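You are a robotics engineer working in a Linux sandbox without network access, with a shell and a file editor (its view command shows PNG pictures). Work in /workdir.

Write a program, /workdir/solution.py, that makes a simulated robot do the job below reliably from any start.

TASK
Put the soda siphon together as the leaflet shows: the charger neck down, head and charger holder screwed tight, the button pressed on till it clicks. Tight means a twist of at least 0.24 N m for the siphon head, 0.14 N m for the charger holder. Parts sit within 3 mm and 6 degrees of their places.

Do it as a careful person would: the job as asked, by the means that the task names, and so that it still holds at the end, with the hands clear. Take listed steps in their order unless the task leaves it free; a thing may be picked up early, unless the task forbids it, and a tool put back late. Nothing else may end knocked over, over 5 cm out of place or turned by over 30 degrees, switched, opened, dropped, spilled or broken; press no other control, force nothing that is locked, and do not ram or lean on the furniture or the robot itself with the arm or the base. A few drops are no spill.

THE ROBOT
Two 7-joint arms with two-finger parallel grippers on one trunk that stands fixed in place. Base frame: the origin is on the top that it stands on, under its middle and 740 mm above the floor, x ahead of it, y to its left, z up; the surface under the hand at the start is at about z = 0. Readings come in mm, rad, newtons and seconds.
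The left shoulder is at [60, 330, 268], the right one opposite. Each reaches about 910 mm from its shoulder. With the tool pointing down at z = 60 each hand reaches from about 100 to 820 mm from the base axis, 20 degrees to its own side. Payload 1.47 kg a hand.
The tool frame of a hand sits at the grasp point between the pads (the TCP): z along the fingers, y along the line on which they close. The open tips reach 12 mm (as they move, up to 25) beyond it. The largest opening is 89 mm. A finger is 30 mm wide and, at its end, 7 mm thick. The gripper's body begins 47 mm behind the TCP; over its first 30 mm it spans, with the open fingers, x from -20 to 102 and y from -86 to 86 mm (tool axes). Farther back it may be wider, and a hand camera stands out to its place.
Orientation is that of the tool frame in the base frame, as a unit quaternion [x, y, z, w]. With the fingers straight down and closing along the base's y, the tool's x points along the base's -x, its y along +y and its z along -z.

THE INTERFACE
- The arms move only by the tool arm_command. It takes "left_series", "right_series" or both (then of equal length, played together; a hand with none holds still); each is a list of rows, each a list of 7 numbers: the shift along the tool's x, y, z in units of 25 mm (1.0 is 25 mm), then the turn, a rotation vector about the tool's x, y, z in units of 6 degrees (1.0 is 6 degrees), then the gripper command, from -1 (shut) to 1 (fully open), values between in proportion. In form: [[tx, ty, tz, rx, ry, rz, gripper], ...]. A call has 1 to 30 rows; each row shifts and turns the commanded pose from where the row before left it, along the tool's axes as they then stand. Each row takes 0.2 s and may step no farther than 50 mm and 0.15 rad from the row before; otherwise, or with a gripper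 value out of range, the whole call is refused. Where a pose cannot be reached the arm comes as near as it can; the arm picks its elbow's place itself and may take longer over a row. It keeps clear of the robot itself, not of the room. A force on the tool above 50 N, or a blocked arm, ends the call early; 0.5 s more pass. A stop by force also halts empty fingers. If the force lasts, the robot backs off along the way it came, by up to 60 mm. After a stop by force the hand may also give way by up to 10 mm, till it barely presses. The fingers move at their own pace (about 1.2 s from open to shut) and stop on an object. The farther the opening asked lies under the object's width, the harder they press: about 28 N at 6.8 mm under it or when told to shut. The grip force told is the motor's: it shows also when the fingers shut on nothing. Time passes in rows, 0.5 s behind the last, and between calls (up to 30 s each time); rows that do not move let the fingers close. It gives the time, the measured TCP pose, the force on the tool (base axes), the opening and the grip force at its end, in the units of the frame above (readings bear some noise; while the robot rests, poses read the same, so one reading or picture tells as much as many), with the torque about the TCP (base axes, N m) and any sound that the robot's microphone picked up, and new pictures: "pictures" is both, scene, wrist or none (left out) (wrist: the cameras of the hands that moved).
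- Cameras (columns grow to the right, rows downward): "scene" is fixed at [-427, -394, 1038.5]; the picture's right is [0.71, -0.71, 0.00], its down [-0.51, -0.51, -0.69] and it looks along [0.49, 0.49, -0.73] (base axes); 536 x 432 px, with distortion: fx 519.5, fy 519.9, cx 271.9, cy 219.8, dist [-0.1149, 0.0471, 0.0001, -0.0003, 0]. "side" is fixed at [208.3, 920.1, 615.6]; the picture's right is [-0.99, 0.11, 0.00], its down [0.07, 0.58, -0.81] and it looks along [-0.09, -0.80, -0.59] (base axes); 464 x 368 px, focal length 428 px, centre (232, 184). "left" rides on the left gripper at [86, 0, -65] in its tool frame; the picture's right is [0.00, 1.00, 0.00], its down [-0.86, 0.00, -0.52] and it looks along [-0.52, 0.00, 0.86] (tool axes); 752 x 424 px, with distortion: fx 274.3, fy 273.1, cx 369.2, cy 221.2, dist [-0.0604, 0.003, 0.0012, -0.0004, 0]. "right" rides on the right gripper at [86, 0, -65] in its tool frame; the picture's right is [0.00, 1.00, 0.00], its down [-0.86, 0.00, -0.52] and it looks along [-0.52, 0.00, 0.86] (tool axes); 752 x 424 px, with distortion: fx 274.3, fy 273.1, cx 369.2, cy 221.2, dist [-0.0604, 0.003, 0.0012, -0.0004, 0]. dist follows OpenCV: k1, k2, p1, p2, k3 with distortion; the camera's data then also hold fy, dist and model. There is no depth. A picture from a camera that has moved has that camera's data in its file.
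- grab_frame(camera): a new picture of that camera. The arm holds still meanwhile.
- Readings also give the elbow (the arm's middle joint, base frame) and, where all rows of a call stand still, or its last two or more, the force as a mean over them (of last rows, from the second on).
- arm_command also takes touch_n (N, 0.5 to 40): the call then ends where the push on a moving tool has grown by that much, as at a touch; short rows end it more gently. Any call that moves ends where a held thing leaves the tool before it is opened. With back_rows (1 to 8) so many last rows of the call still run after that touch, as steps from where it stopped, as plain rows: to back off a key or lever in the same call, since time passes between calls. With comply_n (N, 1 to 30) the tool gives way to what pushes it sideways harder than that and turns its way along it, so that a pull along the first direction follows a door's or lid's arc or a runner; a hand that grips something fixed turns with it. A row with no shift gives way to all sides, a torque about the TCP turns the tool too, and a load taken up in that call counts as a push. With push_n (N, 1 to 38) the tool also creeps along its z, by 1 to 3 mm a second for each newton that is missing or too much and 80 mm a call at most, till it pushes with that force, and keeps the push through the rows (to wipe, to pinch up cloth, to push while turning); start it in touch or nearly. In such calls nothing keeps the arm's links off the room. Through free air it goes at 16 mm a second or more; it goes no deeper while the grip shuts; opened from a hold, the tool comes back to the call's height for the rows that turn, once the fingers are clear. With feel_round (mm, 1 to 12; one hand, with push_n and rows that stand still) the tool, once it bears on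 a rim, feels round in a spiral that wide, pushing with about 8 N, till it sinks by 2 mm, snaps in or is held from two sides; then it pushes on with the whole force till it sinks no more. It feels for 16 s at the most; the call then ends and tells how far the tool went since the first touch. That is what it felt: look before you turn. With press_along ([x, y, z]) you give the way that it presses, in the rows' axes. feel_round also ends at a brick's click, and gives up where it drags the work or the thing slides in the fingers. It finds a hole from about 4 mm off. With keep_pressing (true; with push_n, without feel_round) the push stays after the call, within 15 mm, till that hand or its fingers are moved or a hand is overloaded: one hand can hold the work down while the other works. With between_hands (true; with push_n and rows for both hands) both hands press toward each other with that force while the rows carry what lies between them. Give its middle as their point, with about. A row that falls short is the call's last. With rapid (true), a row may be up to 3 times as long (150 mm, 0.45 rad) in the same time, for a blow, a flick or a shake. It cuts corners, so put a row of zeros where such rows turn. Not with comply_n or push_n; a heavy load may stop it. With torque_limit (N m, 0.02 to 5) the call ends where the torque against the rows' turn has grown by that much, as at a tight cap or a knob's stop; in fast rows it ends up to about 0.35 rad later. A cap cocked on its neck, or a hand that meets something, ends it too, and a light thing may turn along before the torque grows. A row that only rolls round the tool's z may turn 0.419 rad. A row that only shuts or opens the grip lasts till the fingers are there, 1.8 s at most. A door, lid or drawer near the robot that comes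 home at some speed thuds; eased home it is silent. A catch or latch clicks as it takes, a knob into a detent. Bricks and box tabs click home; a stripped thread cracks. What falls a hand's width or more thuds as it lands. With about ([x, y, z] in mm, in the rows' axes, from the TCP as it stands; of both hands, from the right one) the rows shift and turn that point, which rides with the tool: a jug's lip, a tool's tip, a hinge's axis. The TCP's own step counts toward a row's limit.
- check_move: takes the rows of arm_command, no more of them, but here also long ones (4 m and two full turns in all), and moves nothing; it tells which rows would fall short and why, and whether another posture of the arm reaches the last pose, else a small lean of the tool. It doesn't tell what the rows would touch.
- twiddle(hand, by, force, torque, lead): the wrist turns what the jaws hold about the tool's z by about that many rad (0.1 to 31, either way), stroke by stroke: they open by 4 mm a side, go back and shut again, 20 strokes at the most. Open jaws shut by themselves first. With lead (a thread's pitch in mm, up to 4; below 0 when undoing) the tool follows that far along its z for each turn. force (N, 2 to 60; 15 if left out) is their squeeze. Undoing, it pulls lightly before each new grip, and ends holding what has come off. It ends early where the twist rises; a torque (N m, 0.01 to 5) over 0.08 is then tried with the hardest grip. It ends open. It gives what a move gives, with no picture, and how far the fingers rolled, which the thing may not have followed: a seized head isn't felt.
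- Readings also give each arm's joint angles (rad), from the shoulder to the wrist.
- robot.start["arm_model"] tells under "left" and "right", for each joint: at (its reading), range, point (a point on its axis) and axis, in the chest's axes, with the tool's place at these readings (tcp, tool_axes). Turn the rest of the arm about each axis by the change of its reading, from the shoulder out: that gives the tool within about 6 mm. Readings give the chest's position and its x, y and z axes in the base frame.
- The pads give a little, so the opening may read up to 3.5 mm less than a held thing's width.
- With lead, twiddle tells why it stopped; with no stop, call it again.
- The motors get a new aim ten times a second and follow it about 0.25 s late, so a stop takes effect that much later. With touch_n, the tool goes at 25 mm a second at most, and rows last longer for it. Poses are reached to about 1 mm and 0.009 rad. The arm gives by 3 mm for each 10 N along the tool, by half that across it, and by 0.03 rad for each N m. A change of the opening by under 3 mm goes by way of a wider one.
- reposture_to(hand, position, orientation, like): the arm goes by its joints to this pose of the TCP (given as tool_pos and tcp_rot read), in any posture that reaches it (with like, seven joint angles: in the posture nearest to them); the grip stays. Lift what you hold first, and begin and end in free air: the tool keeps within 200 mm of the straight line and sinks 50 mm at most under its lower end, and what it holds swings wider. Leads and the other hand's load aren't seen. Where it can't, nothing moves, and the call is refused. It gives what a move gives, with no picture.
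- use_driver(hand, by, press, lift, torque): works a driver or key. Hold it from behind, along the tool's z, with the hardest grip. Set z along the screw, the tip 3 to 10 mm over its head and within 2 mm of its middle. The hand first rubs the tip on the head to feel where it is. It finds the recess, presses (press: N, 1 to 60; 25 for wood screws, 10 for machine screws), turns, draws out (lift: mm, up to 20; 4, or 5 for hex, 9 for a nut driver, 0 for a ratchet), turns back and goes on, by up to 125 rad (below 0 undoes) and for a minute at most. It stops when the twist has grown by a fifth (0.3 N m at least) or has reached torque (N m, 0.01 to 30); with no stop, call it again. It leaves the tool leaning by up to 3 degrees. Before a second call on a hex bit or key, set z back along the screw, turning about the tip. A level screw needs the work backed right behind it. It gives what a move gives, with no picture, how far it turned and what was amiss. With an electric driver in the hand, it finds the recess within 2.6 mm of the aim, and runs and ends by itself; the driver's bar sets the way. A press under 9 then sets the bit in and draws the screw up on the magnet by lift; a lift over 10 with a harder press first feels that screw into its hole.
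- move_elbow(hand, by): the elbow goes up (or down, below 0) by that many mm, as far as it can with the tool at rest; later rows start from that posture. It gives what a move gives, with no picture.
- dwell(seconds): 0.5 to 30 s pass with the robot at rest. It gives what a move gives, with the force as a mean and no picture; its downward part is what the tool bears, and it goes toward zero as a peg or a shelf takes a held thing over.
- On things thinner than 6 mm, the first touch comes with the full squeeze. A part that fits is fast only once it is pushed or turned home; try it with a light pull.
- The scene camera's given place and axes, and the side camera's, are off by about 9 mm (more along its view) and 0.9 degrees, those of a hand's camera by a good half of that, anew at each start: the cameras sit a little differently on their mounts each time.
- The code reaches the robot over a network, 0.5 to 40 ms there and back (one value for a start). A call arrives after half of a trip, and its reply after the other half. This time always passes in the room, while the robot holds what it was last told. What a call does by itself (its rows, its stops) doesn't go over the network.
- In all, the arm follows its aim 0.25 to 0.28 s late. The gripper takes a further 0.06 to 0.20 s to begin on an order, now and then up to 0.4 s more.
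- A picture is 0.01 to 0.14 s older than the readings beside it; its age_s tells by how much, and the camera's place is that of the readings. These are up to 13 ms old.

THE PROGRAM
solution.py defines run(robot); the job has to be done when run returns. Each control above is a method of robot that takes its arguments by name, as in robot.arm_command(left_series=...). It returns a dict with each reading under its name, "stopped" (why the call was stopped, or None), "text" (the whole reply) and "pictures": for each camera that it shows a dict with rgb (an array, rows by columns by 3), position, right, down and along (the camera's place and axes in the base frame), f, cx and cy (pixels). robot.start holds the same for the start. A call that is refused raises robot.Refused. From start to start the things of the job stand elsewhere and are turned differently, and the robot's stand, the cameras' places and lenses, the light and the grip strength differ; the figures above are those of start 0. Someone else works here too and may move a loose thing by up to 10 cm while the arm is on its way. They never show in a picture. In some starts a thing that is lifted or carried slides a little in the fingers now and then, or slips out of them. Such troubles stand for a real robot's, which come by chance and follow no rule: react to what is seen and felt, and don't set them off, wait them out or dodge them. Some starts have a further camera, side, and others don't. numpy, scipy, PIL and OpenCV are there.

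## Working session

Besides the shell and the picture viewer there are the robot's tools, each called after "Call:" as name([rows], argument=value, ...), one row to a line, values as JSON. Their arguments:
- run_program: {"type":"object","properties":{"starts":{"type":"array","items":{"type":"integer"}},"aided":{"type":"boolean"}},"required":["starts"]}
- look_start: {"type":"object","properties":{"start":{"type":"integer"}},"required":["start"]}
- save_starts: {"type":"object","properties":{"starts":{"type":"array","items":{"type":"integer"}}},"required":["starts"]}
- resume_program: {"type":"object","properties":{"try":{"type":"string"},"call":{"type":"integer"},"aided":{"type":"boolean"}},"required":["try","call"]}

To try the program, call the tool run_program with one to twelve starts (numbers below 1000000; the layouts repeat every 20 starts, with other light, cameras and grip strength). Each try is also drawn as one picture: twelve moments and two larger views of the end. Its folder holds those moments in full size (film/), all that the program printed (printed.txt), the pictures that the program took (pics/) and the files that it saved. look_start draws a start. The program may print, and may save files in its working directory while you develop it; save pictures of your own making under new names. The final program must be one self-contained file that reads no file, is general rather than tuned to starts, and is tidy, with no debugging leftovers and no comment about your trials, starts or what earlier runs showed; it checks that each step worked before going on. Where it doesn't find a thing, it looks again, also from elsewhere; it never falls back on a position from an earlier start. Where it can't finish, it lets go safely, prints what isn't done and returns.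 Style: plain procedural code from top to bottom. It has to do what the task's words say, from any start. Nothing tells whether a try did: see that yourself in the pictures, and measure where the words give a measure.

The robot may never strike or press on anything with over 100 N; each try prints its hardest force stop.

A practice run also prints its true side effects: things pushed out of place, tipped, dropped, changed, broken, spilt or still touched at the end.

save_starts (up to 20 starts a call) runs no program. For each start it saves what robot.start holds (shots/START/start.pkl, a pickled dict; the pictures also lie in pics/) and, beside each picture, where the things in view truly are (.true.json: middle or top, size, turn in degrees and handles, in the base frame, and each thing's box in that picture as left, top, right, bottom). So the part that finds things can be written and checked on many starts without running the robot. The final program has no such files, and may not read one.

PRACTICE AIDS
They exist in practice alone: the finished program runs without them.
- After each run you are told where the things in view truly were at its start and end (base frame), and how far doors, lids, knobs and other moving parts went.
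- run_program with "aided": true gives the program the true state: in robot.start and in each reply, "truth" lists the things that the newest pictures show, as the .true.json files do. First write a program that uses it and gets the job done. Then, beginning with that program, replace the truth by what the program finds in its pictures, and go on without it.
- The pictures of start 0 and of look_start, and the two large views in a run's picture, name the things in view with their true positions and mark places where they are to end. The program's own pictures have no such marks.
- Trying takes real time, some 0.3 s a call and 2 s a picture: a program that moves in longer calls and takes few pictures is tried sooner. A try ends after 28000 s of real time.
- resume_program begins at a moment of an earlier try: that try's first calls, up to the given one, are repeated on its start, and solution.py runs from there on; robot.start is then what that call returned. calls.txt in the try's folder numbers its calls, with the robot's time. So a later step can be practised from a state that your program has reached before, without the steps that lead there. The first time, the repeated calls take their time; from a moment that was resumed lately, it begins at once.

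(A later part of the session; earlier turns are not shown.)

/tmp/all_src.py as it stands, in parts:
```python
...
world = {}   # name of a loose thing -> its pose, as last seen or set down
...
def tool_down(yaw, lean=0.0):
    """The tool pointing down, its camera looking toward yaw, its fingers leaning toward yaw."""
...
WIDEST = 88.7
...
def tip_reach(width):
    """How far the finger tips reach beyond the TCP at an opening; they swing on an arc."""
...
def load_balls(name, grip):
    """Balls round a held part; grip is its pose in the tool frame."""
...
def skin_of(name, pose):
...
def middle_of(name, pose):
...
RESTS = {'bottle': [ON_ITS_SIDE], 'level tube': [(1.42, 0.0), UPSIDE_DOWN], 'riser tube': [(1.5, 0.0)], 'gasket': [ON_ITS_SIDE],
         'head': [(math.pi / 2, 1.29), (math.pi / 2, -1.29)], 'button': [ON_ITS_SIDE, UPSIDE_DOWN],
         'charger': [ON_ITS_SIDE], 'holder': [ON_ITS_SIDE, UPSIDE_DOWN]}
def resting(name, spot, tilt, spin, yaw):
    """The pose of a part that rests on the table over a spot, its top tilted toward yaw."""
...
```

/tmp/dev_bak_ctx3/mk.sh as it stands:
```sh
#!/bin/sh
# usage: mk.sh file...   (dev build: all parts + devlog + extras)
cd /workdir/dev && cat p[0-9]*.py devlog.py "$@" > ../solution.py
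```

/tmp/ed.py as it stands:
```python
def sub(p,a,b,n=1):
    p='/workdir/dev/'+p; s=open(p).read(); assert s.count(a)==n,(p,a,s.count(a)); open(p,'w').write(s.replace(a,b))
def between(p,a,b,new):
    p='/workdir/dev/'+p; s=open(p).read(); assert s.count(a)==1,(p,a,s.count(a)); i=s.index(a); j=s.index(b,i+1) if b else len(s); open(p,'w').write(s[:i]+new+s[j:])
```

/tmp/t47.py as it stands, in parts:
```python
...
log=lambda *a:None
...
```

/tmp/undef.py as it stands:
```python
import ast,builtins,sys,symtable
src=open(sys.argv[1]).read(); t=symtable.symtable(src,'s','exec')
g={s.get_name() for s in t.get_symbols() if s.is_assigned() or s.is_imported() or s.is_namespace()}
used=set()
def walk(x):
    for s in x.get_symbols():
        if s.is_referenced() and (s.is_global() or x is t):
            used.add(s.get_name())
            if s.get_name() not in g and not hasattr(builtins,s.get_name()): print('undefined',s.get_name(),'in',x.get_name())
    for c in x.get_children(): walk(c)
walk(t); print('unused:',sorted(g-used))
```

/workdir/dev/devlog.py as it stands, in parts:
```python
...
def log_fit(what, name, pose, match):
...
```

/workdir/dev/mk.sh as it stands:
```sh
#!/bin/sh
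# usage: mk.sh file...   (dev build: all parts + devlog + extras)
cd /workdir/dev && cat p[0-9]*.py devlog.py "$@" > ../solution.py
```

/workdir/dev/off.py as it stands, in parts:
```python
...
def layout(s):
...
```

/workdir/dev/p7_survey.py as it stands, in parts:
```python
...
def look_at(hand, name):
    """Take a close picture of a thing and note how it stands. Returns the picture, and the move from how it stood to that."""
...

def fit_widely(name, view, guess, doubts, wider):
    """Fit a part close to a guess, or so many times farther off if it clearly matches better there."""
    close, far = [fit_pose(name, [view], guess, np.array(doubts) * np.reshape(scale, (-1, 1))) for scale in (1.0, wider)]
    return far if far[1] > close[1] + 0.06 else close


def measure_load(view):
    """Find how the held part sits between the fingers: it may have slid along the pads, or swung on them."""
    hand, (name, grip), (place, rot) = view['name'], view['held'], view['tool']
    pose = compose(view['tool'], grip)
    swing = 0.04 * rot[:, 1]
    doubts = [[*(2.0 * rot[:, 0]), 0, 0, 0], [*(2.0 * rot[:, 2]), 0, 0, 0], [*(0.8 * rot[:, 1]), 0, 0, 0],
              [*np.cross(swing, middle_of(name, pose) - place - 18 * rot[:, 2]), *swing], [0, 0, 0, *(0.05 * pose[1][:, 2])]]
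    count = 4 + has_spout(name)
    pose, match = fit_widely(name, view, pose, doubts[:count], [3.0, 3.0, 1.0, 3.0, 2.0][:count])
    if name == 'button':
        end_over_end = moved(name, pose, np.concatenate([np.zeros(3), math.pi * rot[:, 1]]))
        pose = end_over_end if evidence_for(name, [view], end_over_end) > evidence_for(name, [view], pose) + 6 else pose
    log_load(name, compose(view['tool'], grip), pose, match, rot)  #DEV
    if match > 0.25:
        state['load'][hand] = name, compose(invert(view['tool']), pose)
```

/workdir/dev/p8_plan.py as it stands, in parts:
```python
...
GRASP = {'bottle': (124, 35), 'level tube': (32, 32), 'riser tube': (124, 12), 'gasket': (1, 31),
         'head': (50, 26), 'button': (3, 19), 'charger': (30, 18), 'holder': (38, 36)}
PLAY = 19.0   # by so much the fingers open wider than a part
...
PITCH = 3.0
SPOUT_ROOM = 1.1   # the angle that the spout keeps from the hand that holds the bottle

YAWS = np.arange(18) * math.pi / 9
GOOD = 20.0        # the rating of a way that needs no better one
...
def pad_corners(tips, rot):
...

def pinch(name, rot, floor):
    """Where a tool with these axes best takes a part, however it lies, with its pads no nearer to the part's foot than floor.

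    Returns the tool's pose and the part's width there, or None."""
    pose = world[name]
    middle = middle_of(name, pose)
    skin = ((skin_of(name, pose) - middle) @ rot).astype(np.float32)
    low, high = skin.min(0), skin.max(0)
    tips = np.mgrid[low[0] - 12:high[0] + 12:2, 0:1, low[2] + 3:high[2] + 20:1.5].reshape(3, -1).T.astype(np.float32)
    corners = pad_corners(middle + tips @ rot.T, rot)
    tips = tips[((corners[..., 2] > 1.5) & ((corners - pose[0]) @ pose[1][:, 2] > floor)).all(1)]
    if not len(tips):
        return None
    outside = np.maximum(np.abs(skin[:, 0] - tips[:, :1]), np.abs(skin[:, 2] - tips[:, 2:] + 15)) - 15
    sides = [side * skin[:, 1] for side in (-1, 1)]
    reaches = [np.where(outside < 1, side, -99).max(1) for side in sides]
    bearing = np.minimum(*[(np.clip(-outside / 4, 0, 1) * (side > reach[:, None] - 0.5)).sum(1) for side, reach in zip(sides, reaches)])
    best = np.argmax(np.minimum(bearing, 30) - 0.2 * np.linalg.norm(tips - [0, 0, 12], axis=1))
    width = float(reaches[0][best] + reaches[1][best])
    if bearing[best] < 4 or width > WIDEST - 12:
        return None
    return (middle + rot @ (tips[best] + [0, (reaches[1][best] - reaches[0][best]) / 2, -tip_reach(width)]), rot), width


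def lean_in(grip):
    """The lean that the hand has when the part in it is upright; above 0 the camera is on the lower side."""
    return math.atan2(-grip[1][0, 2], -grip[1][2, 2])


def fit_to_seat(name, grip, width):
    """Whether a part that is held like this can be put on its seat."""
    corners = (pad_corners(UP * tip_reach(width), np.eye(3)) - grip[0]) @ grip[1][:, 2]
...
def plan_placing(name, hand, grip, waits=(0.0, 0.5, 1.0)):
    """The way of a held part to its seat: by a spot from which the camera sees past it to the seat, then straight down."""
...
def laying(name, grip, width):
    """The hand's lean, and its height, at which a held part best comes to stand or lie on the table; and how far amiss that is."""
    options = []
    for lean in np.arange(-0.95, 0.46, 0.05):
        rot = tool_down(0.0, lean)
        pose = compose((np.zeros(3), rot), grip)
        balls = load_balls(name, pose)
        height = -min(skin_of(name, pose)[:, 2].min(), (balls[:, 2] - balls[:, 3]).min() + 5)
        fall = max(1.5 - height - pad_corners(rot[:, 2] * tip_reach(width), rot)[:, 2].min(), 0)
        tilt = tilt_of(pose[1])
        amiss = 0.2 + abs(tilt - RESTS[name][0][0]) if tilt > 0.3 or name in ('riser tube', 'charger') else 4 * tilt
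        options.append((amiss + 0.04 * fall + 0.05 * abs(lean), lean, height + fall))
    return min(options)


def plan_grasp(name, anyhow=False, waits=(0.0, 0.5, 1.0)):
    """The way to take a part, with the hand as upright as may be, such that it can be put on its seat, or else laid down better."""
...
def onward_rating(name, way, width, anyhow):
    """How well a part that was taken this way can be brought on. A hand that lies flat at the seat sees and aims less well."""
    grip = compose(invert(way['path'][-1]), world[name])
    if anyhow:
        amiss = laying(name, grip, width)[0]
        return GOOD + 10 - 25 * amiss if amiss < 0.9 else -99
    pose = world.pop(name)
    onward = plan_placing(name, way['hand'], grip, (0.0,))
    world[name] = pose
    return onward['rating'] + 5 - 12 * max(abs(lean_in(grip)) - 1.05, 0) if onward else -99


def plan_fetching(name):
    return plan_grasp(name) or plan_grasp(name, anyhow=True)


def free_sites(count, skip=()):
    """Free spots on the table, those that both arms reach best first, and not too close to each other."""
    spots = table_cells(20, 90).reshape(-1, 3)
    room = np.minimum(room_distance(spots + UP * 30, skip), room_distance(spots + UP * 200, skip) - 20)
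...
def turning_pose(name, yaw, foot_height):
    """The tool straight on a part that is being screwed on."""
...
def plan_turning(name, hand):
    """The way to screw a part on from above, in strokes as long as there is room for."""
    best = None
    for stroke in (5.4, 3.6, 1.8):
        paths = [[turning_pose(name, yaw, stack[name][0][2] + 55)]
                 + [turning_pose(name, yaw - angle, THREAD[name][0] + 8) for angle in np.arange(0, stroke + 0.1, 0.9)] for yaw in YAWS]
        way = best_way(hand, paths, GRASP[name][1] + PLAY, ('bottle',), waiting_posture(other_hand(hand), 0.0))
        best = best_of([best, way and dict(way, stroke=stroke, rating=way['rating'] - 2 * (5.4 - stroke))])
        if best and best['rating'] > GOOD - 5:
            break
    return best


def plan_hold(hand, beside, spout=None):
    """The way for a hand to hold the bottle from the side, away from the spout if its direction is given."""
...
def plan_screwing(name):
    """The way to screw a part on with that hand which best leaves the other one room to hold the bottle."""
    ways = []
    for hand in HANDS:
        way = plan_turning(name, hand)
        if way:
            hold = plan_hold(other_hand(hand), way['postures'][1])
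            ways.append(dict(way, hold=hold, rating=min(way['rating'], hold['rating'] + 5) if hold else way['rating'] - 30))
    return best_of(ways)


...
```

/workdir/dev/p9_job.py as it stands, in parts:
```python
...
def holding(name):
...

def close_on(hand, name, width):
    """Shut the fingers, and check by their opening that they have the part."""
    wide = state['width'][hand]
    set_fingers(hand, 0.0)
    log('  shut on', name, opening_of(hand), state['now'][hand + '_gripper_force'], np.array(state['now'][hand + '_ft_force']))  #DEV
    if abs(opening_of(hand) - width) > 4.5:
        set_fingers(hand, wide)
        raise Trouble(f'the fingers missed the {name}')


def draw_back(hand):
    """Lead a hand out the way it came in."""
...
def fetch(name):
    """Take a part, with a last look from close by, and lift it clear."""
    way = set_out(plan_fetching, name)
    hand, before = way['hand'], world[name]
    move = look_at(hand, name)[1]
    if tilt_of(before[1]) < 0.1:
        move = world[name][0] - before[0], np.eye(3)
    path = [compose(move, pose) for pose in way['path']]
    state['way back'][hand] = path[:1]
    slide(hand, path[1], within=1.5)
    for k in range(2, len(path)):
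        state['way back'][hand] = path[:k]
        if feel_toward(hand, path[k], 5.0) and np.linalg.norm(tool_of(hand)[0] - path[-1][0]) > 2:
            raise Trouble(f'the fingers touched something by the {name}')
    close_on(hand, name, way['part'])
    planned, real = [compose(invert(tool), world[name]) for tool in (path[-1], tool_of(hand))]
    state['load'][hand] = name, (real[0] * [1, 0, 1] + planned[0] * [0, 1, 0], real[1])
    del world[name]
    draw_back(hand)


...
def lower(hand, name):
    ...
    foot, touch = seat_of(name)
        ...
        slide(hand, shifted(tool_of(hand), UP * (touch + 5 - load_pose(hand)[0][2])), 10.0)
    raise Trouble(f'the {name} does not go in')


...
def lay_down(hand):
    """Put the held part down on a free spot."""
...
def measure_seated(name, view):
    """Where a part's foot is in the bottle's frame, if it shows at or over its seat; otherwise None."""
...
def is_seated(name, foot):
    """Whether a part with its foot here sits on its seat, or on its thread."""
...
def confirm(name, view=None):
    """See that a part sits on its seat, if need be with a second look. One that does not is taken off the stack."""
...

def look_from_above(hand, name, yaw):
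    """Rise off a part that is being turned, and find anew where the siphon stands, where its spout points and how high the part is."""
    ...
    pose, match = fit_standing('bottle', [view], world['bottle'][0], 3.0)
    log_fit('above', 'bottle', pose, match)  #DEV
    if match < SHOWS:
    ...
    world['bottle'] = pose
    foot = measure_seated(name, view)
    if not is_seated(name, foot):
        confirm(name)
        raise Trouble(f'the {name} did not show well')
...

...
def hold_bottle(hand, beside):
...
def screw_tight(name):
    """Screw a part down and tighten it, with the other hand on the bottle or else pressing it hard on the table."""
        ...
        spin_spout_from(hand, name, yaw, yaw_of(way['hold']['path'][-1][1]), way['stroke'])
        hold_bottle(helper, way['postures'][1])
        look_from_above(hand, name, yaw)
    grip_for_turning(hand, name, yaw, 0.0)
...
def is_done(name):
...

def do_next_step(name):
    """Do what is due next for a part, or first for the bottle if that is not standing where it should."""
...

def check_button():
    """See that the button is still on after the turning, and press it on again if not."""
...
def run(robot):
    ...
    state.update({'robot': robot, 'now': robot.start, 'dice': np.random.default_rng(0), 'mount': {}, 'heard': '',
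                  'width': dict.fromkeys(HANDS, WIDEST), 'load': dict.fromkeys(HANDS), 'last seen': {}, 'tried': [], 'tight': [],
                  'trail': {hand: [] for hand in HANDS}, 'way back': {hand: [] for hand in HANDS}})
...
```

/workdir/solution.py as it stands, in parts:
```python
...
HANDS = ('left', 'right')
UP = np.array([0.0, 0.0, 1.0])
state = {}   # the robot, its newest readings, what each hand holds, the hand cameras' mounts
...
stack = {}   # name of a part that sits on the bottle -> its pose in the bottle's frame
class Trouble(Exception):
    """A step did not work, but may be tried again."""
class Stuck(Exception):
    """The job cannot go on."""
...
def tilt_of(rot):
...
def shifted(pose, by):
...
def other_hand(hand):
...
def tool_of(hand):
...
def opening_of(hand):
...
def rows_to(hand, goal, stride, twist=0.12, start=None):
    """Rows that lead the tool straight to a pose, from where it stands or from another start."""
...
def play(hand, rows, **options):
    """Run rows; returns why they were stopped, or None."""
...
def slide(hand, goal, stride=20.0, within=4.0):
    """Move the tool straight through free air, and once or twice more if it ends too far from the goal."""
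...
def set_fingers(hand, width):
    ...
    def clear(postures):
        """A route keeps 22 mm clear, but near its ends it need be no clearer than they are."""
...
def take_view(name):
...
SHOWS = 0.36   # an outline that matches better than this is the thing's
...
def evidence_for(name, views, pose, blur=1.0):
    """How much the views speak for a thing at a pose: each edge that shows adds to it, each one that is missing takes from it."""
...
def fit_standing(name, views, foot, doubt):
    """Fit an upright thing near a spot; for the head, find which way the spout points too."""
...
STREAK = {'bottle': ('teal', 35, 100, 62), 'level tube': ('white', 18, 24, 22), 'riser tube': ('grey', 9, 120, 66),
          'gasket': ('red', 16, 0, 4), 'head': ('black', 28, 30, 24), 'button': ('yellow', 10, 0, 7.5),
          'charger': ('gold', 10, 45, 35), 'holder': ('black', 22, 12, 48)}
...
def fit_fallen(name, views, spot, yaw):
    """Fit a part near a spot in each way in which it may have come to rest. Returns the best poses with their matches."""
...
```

View /workdir/v/a.png

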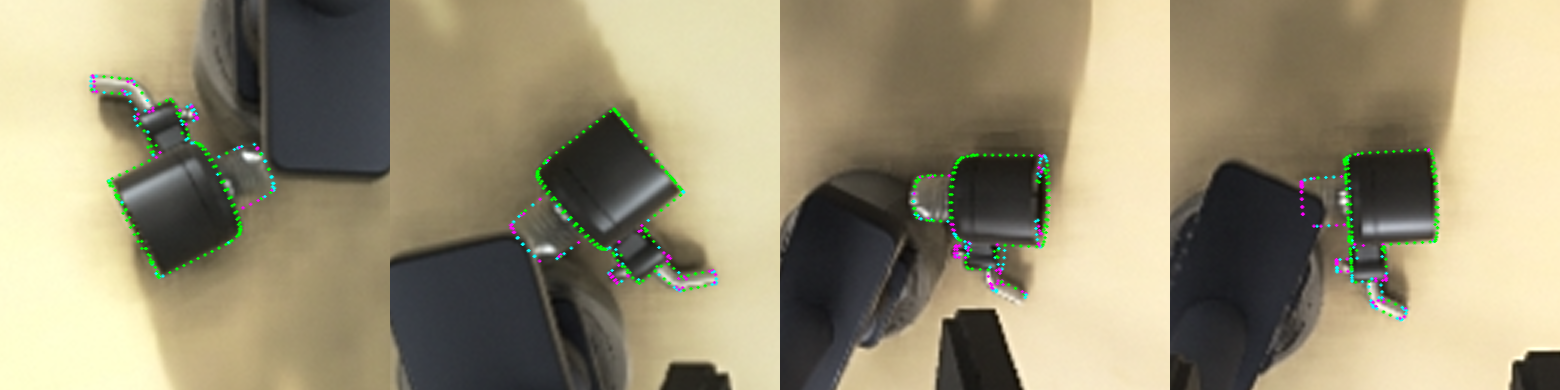

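```bash
cd /workdir; cat > /tmp/e1.py <<'E'
exec(open('/tmp/ed.py').read())
between('p8_plan.py','def pinch(name, rot, floor):','def lean_in(grip):','''def pinch(name, rot, floor):
    """Where a tool with these axes best takes a part, however it lies, with its pads no nearer to the part's foot than floor.

    Both pads are to bear on the part, opposite each other. Returns the tool's pose and the part's width there, or None."""
    pose = world[name]
    middle = middle_of(name, pose)
    skin = (skin_of(name, pose) - middle) @ rot
    corner = skin.min(0) * [1, 0, 1] - [27, 0, 27]
    cells = np.round((skin - corner)[:, ::2] / 1.5).astype(int)
    flanks = np.full((2, *cells.max(0) + 19), -99, np.float32)
    for flank, side in zip(flanks, (-1, 1)):
        np.maximum.at(flank, tuple(cells.T), side * skin[:, 1])
    pads = np.lib.stride_tricks.sliding_window_view(flanks, (21, 21), (1, 2))
    spots = np.argwhere(np.ones(pads.shape[1:3]))
    tips = corner + [15, 0, 30] + 1.5 * np.insert(spots, 1, 0, axis=1)
    corners = pad_corners(middle + tips @ rot.T, rot)
    allowed = ((corners[..., 2] > 1.5) & ((corners - pose[0]) @ pose[1][:, 2] > floor)).all(1)
    if not allowed.any():
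        return None
    pads, tips = pads[:, spots[allowed, 0], spots[allowed, 1]], tips[allowed]
    reaches = pads.max((2, 3))
    inset = np.minimum(10 - np.abs(np.arange(-10, 11)), 3) / 3
    bearing = ((pads > np.maximum(reaches[..., None, None] - 0.6, -90)).all(0) * np.outer(inset, inset)).sum((1, 2))
    best = np.argmax(1.5 * np.minimum(bearing, 20) - 0.2 * np.linalg.norm(tips - [0, 0, 12], axis=1))
    width = float(reaches[:, best].sum())
    if bearing[best] < 3 or width > WIDEST - 12:
        return None
    return (middle + rot @ (tips[best] + [0, (reaches[1, best] - reaches[0, best]) / 2, -tip_reach(width)]), rot), width


''')
sub('p8_plan.py','''        balls = load_balls(name, pose)
        height = -min(skin_of(name, pose)[:, 2].min(), (balls[:, 2] - balls[:, 3]).min() + 5)
''','''        height = -skin_of(name, pose)[:, 2].min()
''')
E
cp dev/p8_plan.py /tmp/p8_before.py; python /tmp/e1.py
cat > /tmp/t61.py <<'E'
import sys; sys.path.insert(0,'/workdir/dev')
exec(open('/workdir/dev/off.py').read())
new=pinch
s=open('/tmp/p8_before.py').read(); exec(s[s.index('def pinch'):s.index('def lean_in')]); old=pinch
layout(0)
for name in RESTS:
  for rest in RESTS[name]:
    pose=world[name]=resting(name,np.array([300.,0,0]),*rest,0.0)
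    for yaw,lean,floor in ((math.pi,0.25,GRASP[name][0]-1),(math.pi,0.8,GRASP[name][0]-1),(0,-0.5,GRASP[name][0]-1),(0,0,-999),(math.pi/2,0,-999)):
        out=[]
        for f in (old,new):
            t=time.time(); r=f(name,tool_down(yaw,lean),floor); out.append(('%s w%.1f'%(((r[0][0]-pose[0])).round(),r[1]) if r else 'None').ljust(28)+' %.2fs'%(time.time()-t))
        print(name[:5],np.round(rest,1),'%.1f %.2f'%(yaw,lean),' | '.join(out))
E
python /tmp/t61.py
```

```text
bottl [1.6 0. ] 3.1 0.25 [144.  -0.   1.] w35.4       0.25s | [144.  -0.   3.] w35.4       0.01s
bottl [1.6 0. ] 3.1 0.80 [154.  -0.   6.] w35.4       0.11s | [154.  -0.   7.] w35.4       0.02s
bottl [1.6 0. ] 0.0 -0.50 [151.   0.  12.] w35.4       0.12s | [148.   0.   5.] w35.4       0.02s
bottl [1.6 0. ] 0.0 0.00 [70.  0.  9.] w59.5          3.65s | [70.  0.  9.] w59.5          0.04s
bottl [1.6 0. ] 1.6 0.00 None                         1.31s | None                         0.02s
level [1.4 0. ] 3.1 0.25 [52. -0. 19.] w33.2          0.01s | [52. -0. 21.] w33.2          0.00s
level [1.4 0. ] 3.1 0.80 [58. -0. 18.] w33.2          0.01s | [58. -0. 18.] w33.2          0.00s
level [1.4 0. ] 0.0 -0.50 [57.  0. 20.] w33.2          0.01s | [56.  0. 20.] w33.2          0.00s
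level [1.4 0. ] 0.0 0.00 [23.  0. 16.] w33.2          0.06s | [24.  0. 16.] w33.2          0.01s
level [1.4 0. ] 1.6 0.00 [20.  1. 19.] w43.8          0.05s | [34.  0. 43.] w9.7           0.01s
level [3.1 0. ] 3.1 0.25 None                         0.00s | None                         0.00s
level [3.1 0. ] 3.1 0.80 None                         0.00s | None                         0.00s
level [3.1 0. ] 0.0 -0.50 None                         0.00s | None                         0.00s
level [3.1 0. ] 0.0 0.00 [ 1.  0. -5.] w24.0          0.07s | [ 0.  0. -5.] w24.0          0.01s
level [3.1 0. ] 1.6 0.00 [-0.  1. -5.] w24.0          0.07s | [-0.  0. -5.] w24.0          0.01s
riser [1.5 0. ] 3.1 0.25 [146.  -0.  26.] w12.0       0.01s | [145.  -0.  26.] w12.0       0.00s
riser [1.5 0. ] 3.1 0.80 None                         0.00s | None                         0.01s
riser [1.5 0. ] 0.0 -0.50 [150.   0.  27.] w12.0       0.00s | [149.   0.  28.] w12.0       0.01s
riser [1.5 0. ] 0.0 0.00 [68.  0. 22.] w8.6           0.11s | [69.  0. 22.] w8.6           0.01s
riser [1.5 0. ] 1.6 0.00 None                         0.03s | [120.  -0.  42.] w3.3        0.01s
gaske [1.6 0. ] 3.1 0.25 [21. -0. 14.] w31.8          0.00s | [21. -0. 16.] w31.8          0.00s
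gaske [1.6 0. ] 3.1 0.80 None                         0.00s | None                         0.00s
gaske [1.6 0. ] 0.0 -0.50 [26.  0. 15.] w31.8          0.00s | [26.  0. 15.] w31.8          0.00s
gaske [1.6 0. ] 0.0 0.00 [ 3.  0. 12.] w31.8          0.01s | [ 4.  0. 12.] w31.8          0.00s
gaske [1.6 0. ] 1.6 0.00 [ 4. -0. 12.] w6.4           0.02s | [ 4. -1. 12.] w6.4           0.00s
head [1.6 1.3] 3.1 0.25 [70.  0. 18.] w26.4          0.06s | [70.  0. 15.] w26.4          0.01s
head [1.6 1.3] 3.1 0.80 [78.  0. 12.] w26.4          0.04s | [78.  0.  9.] w26.4          0.01s
head [1.6 1.3] 0.0 -0.50 [74.  0. 12.] w26.4          0.05s | [74.  0. 11.] w26.4          0.01s
head [1.6 1.3] 0.0 0.00 [34.  0. 22.] w50.6          0.60s | [36.  0. 22.] w50.6          0.01s
head [1.6 1.3] 1.6 0.00 [35. -1.  8.] w70.5          0.86s | [23.  1. 38.] w46.5          0.02s
head [ 1.6 -1.3] 3.1 0.25 [70. -0. 18.] w26.4          0.06s | [70. -0. 15.] w26.4          0.01s
head [ 1.6 -1.3] 3.1 0.80 [78. -0. 12.] w26.4          0.05s | [78. -0.  9.] w26.4          0.01s
head [ 1.6 -1.3] 0.0 -0.50 [74. -0. 12.] w26.4          0.05s | [74. -0. 11.] w26.4          0.01s
head [ 1.6 -1.3] 0.0 0.00 [34.  0. 22.] w50.6          0.68s | [36.  0. 22.] w50.6          0.02s
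head [ 1.6 -1.3] 1.6 0.00 [35. -1.  8.] w70.5          0.91s | [23. -0. 38.] w46.5          0.02s
butto [1.6 0. ] 3.1 0.25 [24. -0. 20.] w18.8          0.00s | [24. -0. 20.] w18.8          0.00s
butto [1.6 0. ] 3.1 0.80 None                         0.00s | None                         0.00s
butto [1.6 0. ] 0.0 -0.50 None                         0.00s | None                         0.00s
butto [1.6 0. ] 0.0 0.00 [ 8.  0. 18.] w18.8          0.00s | [ 7.  0. 18.] w18.8          0.00s
butto [1.6 0. ] 1.6 0.00 [ 8. -1. 18.] w13.4          0.00s | [ 8.  0. 18.] w13.4          0.00s
butto [3.1 0. ] 3.1 0.25 None                         0.00s | None                         0.00s
butto [3.1 0. ] 3.1 0.80 None                         0.00s | None                         0.00s
butto [3.1 0. ] 0.0 -0.50 None                         0.00s | None                         0.00s
butto [3.1 0. ] 0.0 0.00 [-1.  0. 13.] w18.8          0.00s | [ 0.  0. 13.] w18.8          0.00s
butto [3.1 0. ] 1.6 0.00 [-0. -1. 13.] w18.8          0.00s | [-0.  0. 13.] w18.8          0.00s
charg [1.6 0. ] 3.1 0.25 [50. -0. 22.] w17.4          0.00s | [51. -0. 22.] w17.4          0.00s
charg [1.6 0. ] 3.1 0.80 [58. -0. 22.] w17.4          0.00s | [59. -0. 21.] w17.4          0.00s
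charg [1.6 0. ] 0.0 -0.50 [55.  0. 23.] w17.4          0.00s | [55.  0. 23.] w17.4          0.00s
charg [1.6 0. ] 0.0 0.00 [32.  0. 19.] w17.4          0.02s | [33.  0. 19.] w17.4          0.00s
charg [1.6 0. ] 1.6 0.00 [32.  1. 14.] w64.1          0.01s | [32. -0. 14.] w64.1          0.00s
holde [1.6 0. ] 3.1 0.25 [58. -0. 11.] w36.4          0.07s | [58. -0. 14.] w36.4          0.01s
holde [1.6 0. ] 3.1 0.80 [66. -0. 12.] w36.4          0.06s | [65. -0. 12.] w36.4          0.01s
holde [1.6 0. ] 0.0 -0.50 [62.  0. 15.] w36.4          0.07s | [62.  0. 14.] w36.4          0.01s
holde [1.6 0. ] 0.0 0.00 [36.  0. 12.] w36.4          0.37s | [36.  0. 12.] w36.4          0.01s
holde [1.6 0. ] 1.6 0.00 [36.  0.  6.] w72.0          0.16s | [36.  2.  5.] w72.0          0.01s
holde [3.1 0. ] 3.1 0.25 None                         0.00s | None                         0.01s
holde [3.1 0. ] 3.1 0.80 None                         0.00s | None                         0.01s
holde [3.1 0. ] 0.0 -0.50 None                         0.00s | None                         0.01s
holde [3.1 0. ] 0.0 0.00 [  0.   0. -24.] w36.4       0.56s | [  0.   0. -24.] w36.4       0.02s
holde [3.1 0. ] 1.6 0.00 [ -0.   0. -24.] w36.4       0.47s | [ -0.   0. -24.] w36.4       0.01s
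```

```bash
cd /workdir; cat > /tmp/e2.py <<'E'
exec(open('/tmp/ed.py').read())
sub('p8_plan.py','''        return GOOD + 10 - 25 * amiss if amiss < 0.9 else -99
''','''        end_to_end = abs(grip[1][1, 2]) > 0.5
        return GOOD + 10 - 25 * amiss - 18 * end_to_end if amiss < 0.9 else -99
''')
sub('p8_plan.py','''        paths = [[turning_pose(name, yaw, stack[name][0][2] + 55)]
''','''        paths = [[turning_pose(name, yaw - angle, stack[name][0][2] + 55) for angle in LOOKING_ROLLS]
''')
sub('p8_plan.py','''            hold = plan_hold(other_hand(hand), way['postures'][1])''','''            hold = plan_hold(other_hand(hand), way['postures'][2])''')
sub('p8_plan.py','''SPOUT_ROOM = 1.1   # the angle that the spout keeps from the hand that holds the bottle
''','''SPOUT_ROOM = 1.1             # the angle that the spout keeps from the hand that holds the bottle
LOOKING_ROLLS = (0.0, 1.5)   # the spout may be hidden in one picture from above, but not in two that are rolled like this
''')
sub('p9_job.py',"hold_bottle(helper, way['postures'][1])\n        look_from_above(hand, name, yaw)","hold_bottle(helper, way['postures'][2])\n        look_from_above(hand, name, yaw, (0.0,))")
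between('p9_job.py','def look_from_above','    log_fit(\'above\'','''def look_from_above(hand, name, yaw, rolls=LOOKING_ROLLS):
    """Rise off a part that is being turned, and find anew where the siphon stands, where its spout points and how high the part is."""
    height, views = stack[name][0][2] + 60, []
    slide(hand, turning_pose(name, yaw, height))
    set_fingers(hand, GRASP[name][1] + PLAY + 16)
    for roll in rolls[::-1]:
        slide(hand, turning_pose(name, yaw - roll, height))
        views.append(take_view(hand))
    pose, match = fit_standing('bottle', views, world['bottle'][0], 3.0)
''')
sub('p9_job.py',"    foot = measure_seated(name, view)\n    if not is_seated(name, foot):\n        confirm(name)","    foot = measure_seated(name, views[-1])\n    if not is_seated(name, foot):\n        confirm(name)")
# closing tolerance
sub('p9_job.py','def close_on(hand, name, width):','def close_on(hand, name, width, within=2.5):')
sub('p9_job.py','abs(opening_of(hand) - width) > 4.5','abs(opening_of(hand) - width) > within')
sub('p9_job.py',"""    move = look_at(hand, name)[1]
    if tilt_of(before[1]) < 0.1:
        move = world[name][0] - before[0], np.eye(3)
""","""    view, move = look_at(hand, name)
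    upright = tilt_of(before[1]) < 0.1
    if name in state['last seen'] and before[0][2] < 100:
        check_rest(name, view)
    if upright:
        move = world[name][0] - before[0], np.eye(3)
""")
sub('p9_job.py',"    close_on(hand, name, way['part'])\n","    close_on(hand, name, way['part'], 2.5 if upright else 4.5)\n")
sub('p9_job.py',"""    del world[name]
    draw_back(hand)
""","""    state['misses'] = 0
    del world[name]
    draw_back(hand)
""")
sub('p9_job.py',"""    raise Trouble(f'the {name} does not go in')""","""    state['misses'] += 1
    raise Trouble(f'the {name} does not go in')""")
sub('p7_survey.py','''def fit_widely(''','''def check_rest(name, view):
    """A fallen part that was found from afar may turn out, from close by, to rest in another way."""
    pose = world[name]
    spot = (pose[0] + STREAK[name][3] * pose[1][:, 2]) * [1, 1, 0]
    rivals = fit_fallen(name, [view], spot, math.atan2(pose[1][1, 2], pose[1][0, 2])) + [fit_standing(name, [view], spot, 3.0)]
    rivals = [rival for rival, match in rivals if match > SHOWS and rival[1][:, 2] @ pose[1][:, 2] < 0.95]
    best = max(rivals, key=lambda rival: evidence_for(name, [view], rival), default=pose)
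    log('  rest', name, evidence_for(name, [view], pose), evidence_for(name, [view], best), tilt_of(pose[1]), tilt_of(best[1]))  #DEV
    if evidence_for(name, [view], best) > 1.06 * evidence_for(name, [view], pose) + 1.5:
        world[name] = best
        raise Trouble(f'the {name} does not lie as it seemed to')


def fit_widely(''')
sub('p7_survey.py',"    if name == 'button':\n        end_over_end","    if name == 'button' and name in state['last seen']:\n        end_over_end")
sub('p7_survey.py',"evidence_for(name, [view], pose) + 6 else pose","evidence_for(name, [view], pose) + 3 else pose")
between('p9_job.py','def do_next_step','def check_button','''def can_be_seated(hand):
    """Whether it is worth taking the held part to its seat as it sits in the fingers."""
    name, grip = state['load'][hand]
    return state['misses'] < 3 and fit_to_seat(name, grip, opening_of(hand)) and (state['tried'] or plan_placing(name, hand, grip))


def do_next_step(name):
    """Do what is due next for a part, or first for the bottle if that is not standing where it should."""
    if holding('bottle') or 'bottle' not in world or tilt_of(world['bottle'][1]) > 0.1 or state['site'] is not None:
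        name = 'bottle'
    hand = holding(name)
    if name in stack:
        screw_tight(name)
    elif not hand:
        (fetch if name in world else recover)(name)
    elif can_be_seated(hand):
        (move_bottle if name == 'bottle' else put_on)(hand)
    else:
        lay_down(hand)


def get_clear():
    """After a trouble: open the empty hands and lead both out the way they came in."""
    for hand in HANDS:
        try:
            if state['load'][hand] is None and state['width'][hand] == 0:
                push = np.clip(state['now'][hand + '_ft_force'][2], 0, 40)
                if push > 3:
                    play(hand, rows_to(hand, shifted(tool_of(hand), 0.4 * push * UP), 20.0))
                set_fingers(hand, min(max(opening_of(hand), 26) + PLAY, WIDEST))
            draw_back(hand)
        except Trouble as trouble:
            print(f'While drawing back, {trouble}.')


def assemble(name):
    """Work on a part, step by step and through troubles, till it is done."""
    troubles = []
    for _ in range(50):
        if is_done(name):
            return
        try:
            do_next_step(name)
            state['tried'].clear()
        except Trouble as trouble:
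            print(f'Trouble: {trouble}.')
            log('^')  #DEV
            get_clear()
            troubles.append(str(trouble))
            if troubles.count(troubles[-1]) > 8:
                raise Stuck(f'time after time {trouble}') from trouble
    raise Stuck(f'too much went wrong with the {name}')


''')
sub('p9_job.py',"'tried': [], 'tight': [],","'tried': [], 'tight': [], 'misses': 0,")
sub('devlog.py',"'tried': [], 'tight': [],","'tried': [], 'tight': [], 'misses': 0,")
sub('p8_plan.py','''def plan_fetching(name):
    return plan_grasp(name) or plan_grasp(name, anyhow=True)
''','''def plan_fetching(name):
    """The way to take a part. One that seems out of reach is to be looked for again."""
    way = plan_grasp(name) or plan_grasp(name, anyhow=True)
    if way is None:
        state['last seen'][name] = world.pop(name)[0] * [1, 1, 0]
    return way
''')
E
python /tmp/e2.py; sh dev/mk.sh; python /tmp/undef.py solution.py; (timeout 500 python /tmp/t47.py 1 420 > /tmp/o47a.txt 2>&1 &); timeout 500 python /tmp/t47.py 2 420 > /tmp/o47b.txt 2>&1; sleep 20; cat /tmp/o47a.txt /tmp/o47b.txt | grep -v direct | cut -c1-170; cat /tmp/o47a.txt /tmp/o47b.txt | wc -l
```

```text
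unused: ['begin0', 'dump', 'run', 'show', 'time']
9 head t1.6 [275. 209.] gap 36 ANYHOW r r25 w51 world -0.25 rel -1.82 laying [ 0.21 -0.25 48.78] -> 35 tilt 1.57 3s 7s
6 riser t1.5 [312. 376.] gap 5 ANYHOW l r25 w9 world -0.25 rel -1.75 laying [ 0.21 -0.25 29.48] -> 35 tilt 1.50 4s 5s
16 charg t1.6 [171. -18.] gap 91 ANYHOW l r25 w17 world -0.00 rel 1.57 laying [ 0.2  0.  27.4] -> 36 tilt 1.57 3s 6s
15 charg t1.6 [234. 136.] gap 34 ANYHOW r r7 w64 world 0.25 rel -0.66 laying [ 0.2   0.   23.77] -> 36 tilt 1.57 2s 4s
16 level t3.1 [193. -79.] gap 30 ANYHOW l r19 w24 world -1.05 rel 2.09 laying [ 0.44  0.45 30.75] -> 33 tilt 1.64 2s 13s
9 holde t1.6 [141. 180.] gap 75 ANYHOW r r25 w36 world 0.25 rel 1.82 laying [ 0.21  0.25 29.49] -> 34 tilt 1.57 3s 4s
9 riser t1.5 [399. 243.] gap 1 ANYHOW l r25 w9 world -0.00 rel -1.50 laying [ 0.2   0.   26.96] -> 36 tilt 1.50 3s 4s
5 riser t1.5 [ 171. -176.] gap 27 ANYHOW l r20 w9 world -0.25 rel 1.25 laying [ 0.21 -0.25 29.36] -> 35 tilt 1.50 4s 4s
15 charg t1.6 [263. 221.] gap 48 ANYHOW l r20 w17 world -1.05 rel -2.62 laying [ 0.35 -0.95 30.56] -> 32 tilt 1.67 2s 4s
15 holde t3.1 [207.  84.] gap 96 ANYHOW l r23 w36 world -1.05 rel 2.09 laying [ 0.29  0.45 31.41] -> 34 tilt 1.64 4s 25s
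5 head t1.6 [ 164. -426.] gap 31 ANYHOW r r23 w51 world 0.50 rel 2.07 laying [ 0.27  0.45 48.87] -> 33 tilt 1.62 5s 6s
10 riser t1.5 [321.  65.] gap 6 ANYHOW r r25 w9 world -0.00 rel -1.50 laying [ 0.2   0.   26.96] -> 36 tilt 1.50 5s 6s
16 butto t3.1 [ 209. -145.] gap 28 ANYHOW r r16 w19 world -1.05 rel 2.09 laying [ 0.57  0.2  28.98] -> 35 tilt 1.89 3s 14s
18 level t3.1 [ 245. -399.] gap 57 ANYHOW l r18 w24 world -1.05 rel 2.09 laying [ 0.49  0.4  30.41] -> 25 tilt 1.69 3s 16s
6 gaske t1.6 [140. 169.] gap 35 ANYHOW r r17 w32 world -0.25 rel -1.82 laying [ 0.21 -0.25 29.32] -> 20 tilt 1.57 3s 5s
10 charg t1.6 [ 26. 219.] gap 34 ANYHOW r r24 w17 world -0.50 rel -2.07 laying [ 0.23 -0.5  30.82] -> 33 tilt 1.57 3s 4s
7 butto t3.1 [ 146. -342.] gap 11 NONE  37s
2 head t1.6 [-187.   -3.] gap 58 ANYHOW r r24 w51 world -0.50 rel -2.07 laying [ 0.23 -0.5  48.56] -> 22 tilt 1.57 2s 5s
18 butto t3.1 [ 267. -213.] gap 60 ANYHOW r r16 w19 world -1.05 rel 2.09 laying [ 0.57  0.2  28.98] -> 35 tilt 1.89 4s 19s
17 holde t3.1 [273. -92.] gap 91 ANYHOW l r23 w36 world -1.05 rel 2.09 laying [ 0.29  0.45 31.41] -> 34 tilt 1.64 4s 25s
9 butto t3.1 [348. 302.] gap 41 ANYHOW l r16 w19 world -1.05 rel 2.09 laying [ 0.57  0.2  28.98] -> 35 tilt 1.89 3s 15s
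9 holde t3.1 [150. 269.] gap 24 ANYHOW l r17 w36 world 0.80 rel -2.34 laying [ 0.3  -0.75 29.43] -> 34 tilt 1.59 2s 15s
0 riser t1.5 [383. 300.] gap 5 ANYHOW l r25 w9 world 0.25 rel 1.75 laying [ 0.21  0.25 29.61] -> 35 tilt 1.50 2s 3s
9 holde t3.1 [ 82. 122.] gap 79 ANYHOW r r23 w36 world -1.05 rel 2.09 laying [ 0.29  0.45 31.4 ] -> 31 tilt 1.64 4s 16s
3 level t3.1 [ 134. -129.] gap 105 ANYHOW l r18 w24 world -1.05 rel 2.09 laying [ 0.49  0.4  30.41] -> 34 tilt 1.69 4s 19s
7 head t1.6 [ 215. -257.] gap 24 ANYHOW r r7 w47 world -0.25 rel -1.48 laying [ 0.2   0.   80.42] -> 36 tilt 1.57 3s 5s
5 gaske t1.6 [ 293. -238.] gap 4 NONE  7s
9 riser t1.5 [410. 411.] gap 10 ANYHOW l r25 w9 world -0.00 rel -1.50 laying [ 0.2   0.   26.96] -> 36 tilt 1.50 3s 4s
13 butto t3.1 [188.  36.] gap 58 ANYHOW l r16 w19 world -1.05 rel 2.09 laying [ 0.57  0.2  28.98] -> 28 tilt 1.89 2s 12s
16 riser t1.5 [212.  81.] gap 44 ANYHOW l r25 w9 world -0.00 rel -1.50 laying [ 0.2   0.   26.96] -> 36 tilt 1.50 4s 6s
8 holde t3.1 [ 175. -282.] gap 41 ANYHOW r r19 w36 world 0.80 rel -2.34 laying [ 0.3  -0.75 29.43] -> 23 tilt 1.59 2s 16s
8 holde t1.6 [ 207. -222.] gap 36 ANYHOW r r1 w72 world -1.05 rel -0.10 laying [ 0.2   0.   27.22] -> 27 tilt 1.57 2s 7s
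11 charg t1.6 [ 66. 483.] gap 56 ANYHOW l r24 w17 world -0.50 rel -2.07 laying [ 0.23 -0.5  30.82] -> 34 tilt 1.57 2s 3s
15 butto t3.1 [291. 153.] gap 0 NONE  25s
15 gaske t1.6 [277. 108.] gap 27 ANYHOW r r21 w32 world 0.50 rel 2.07 laying [ 0.27  0.45 31.09] -> 31 tilt 1.62 3s 4s
15 charg t1.6 [272. 225.] gap 30 NONE  11s
10 butto t3.1 [  79. -192.] gap 60 ANYHOW l r16 w19 world -1.05 rel 2.09 laying [ 0.57  0.2  28.98] -> 22 tilt 1.89 4s 14s
5 butto t1.6 [ 227. -240.] gap 39 ANYHOW l r25 w19 world 0.25 rel 1.82 laying [ 0.21  0.25 29.78] -> 34 tilt 1.57 3s 7s
14 head t1.6 [ 196. -233.] gap 8 ANYHOW r r7 w47 world -0.25 rel -1.47 laying [ 0.2   0.   80.42] -> 36 tilt 1.57 5s 7s
3 holde t3.1 [ 220. -570.] gap 205 ANYHOW r r23 w36 world -1.05 rel 2.09 laying [ 0.29  0.45 31.39] -> 27 tilt 1.64 4s 20s
5 level t3.1 [ 346. -227.] gap 25 ANYHOW r r18 w24 world -1.05 rel 2.09 laying [ 0.49  0.4  30.41] -> 33 tilt 1.69 4s 15s
11 butto t1.6 [322. 294.] gap 61 ANYHOW l r25 w19 world -0.25 rel -1.82 laying [ 0.21 -0.25 29.54] -> 35 tilt 1.57 3s 4s
14 level t3.1 [ 74. 131.] gap 61 ANYHOW r r19 w24 world -1.05 rel 2.09 laying [ 0.44  0.45 30.76] -> 20 tilt 1.64 4s 17s
6 butto t1.6 [116. 419.] gap 29 ANYHOW l r7 w13 world -0.80 rel -1.87 laying [ 0.2   0.   30.25] -> 36 tilt 1.57 3s 4s
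14 butto t3.1 [ 296. -132.] gap 103 ANYHOW r r16 w19 world -1.05 rel 2.09 laying [ 0.57  0.2  28.98] -> 35 tilt 1.89 4s 20s
7 charg t1.6 [ 163. -187.] gap 5 ANYHOW l r14 w17 world -0.80 rel -2.37 laying [ 0.24 -0.8  29.8 ] -> 33 tilt 1.57 4s 6s
10 butto t3.1 [ 128. -173.] gap 41 ANYHOW l r16 w19 world -1.05 rel 2.09 laying [ 0.57  0.2  28.98] -> 22 tilt 1.89 3s 13s
17 charg t1.6 [174. 190.] gap 67 ANYHOW l r9 w17 world -0.25 rel 1.32 laying [ 0.21 -0.25 29.67] -> 35 tilt 1.57 4s 6s
4 charg t1.6 [139. 182.] gap 23 ANYHOW r r18 w17 world -0.80 rel -2.37 laying [ 0.24 -0.8  29.8 ] -> 33 tilt 1.57 4s 6s
14 level t3.1 [128. 168.] gap 34 ANYHOW r r18 w24 world -1.05 rel 2.09 laying [ 0.49  0.4  30.4 ] -> 31 tilt 1.69 4s 14s
1 holde t3.1 [ 146. -346.] gap 3 NONE  32s
1 holde t3.1 [ 258. -198.] gap 138 ANYHOW l r23 w36 world -1.05 rel 2.09 laying [ 0.29  0.45 31.39] -> 33 tilt 1.64 3s 21s
6 level t3.1 [259. 387.] gap 36 ANYHOW l r18 w24 world -1.05 rel 2.09 laying [ 0.49  0.4  30.41] -> 21 tilt 1.69 2s 10s
9 charg t1.6 [253. 370.] gap 18 ANYHOW l r7 w64 world 0.50 rel 1.15 laying [ 0.2   0.   23.76] -> 36 tilt 1.57 3s 4s
122
```

```bash
cd /workdir; sh dev/mk.sh; python /tmp/undef.py solution.py; df -h /workdir | tail -1; du -sh runs
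```

```text
unused: ['begin0', 'dump', 'run', 'show', 'time']
/dev/vda        252G  4.0G   78G   5% /
2.3G	runs
```

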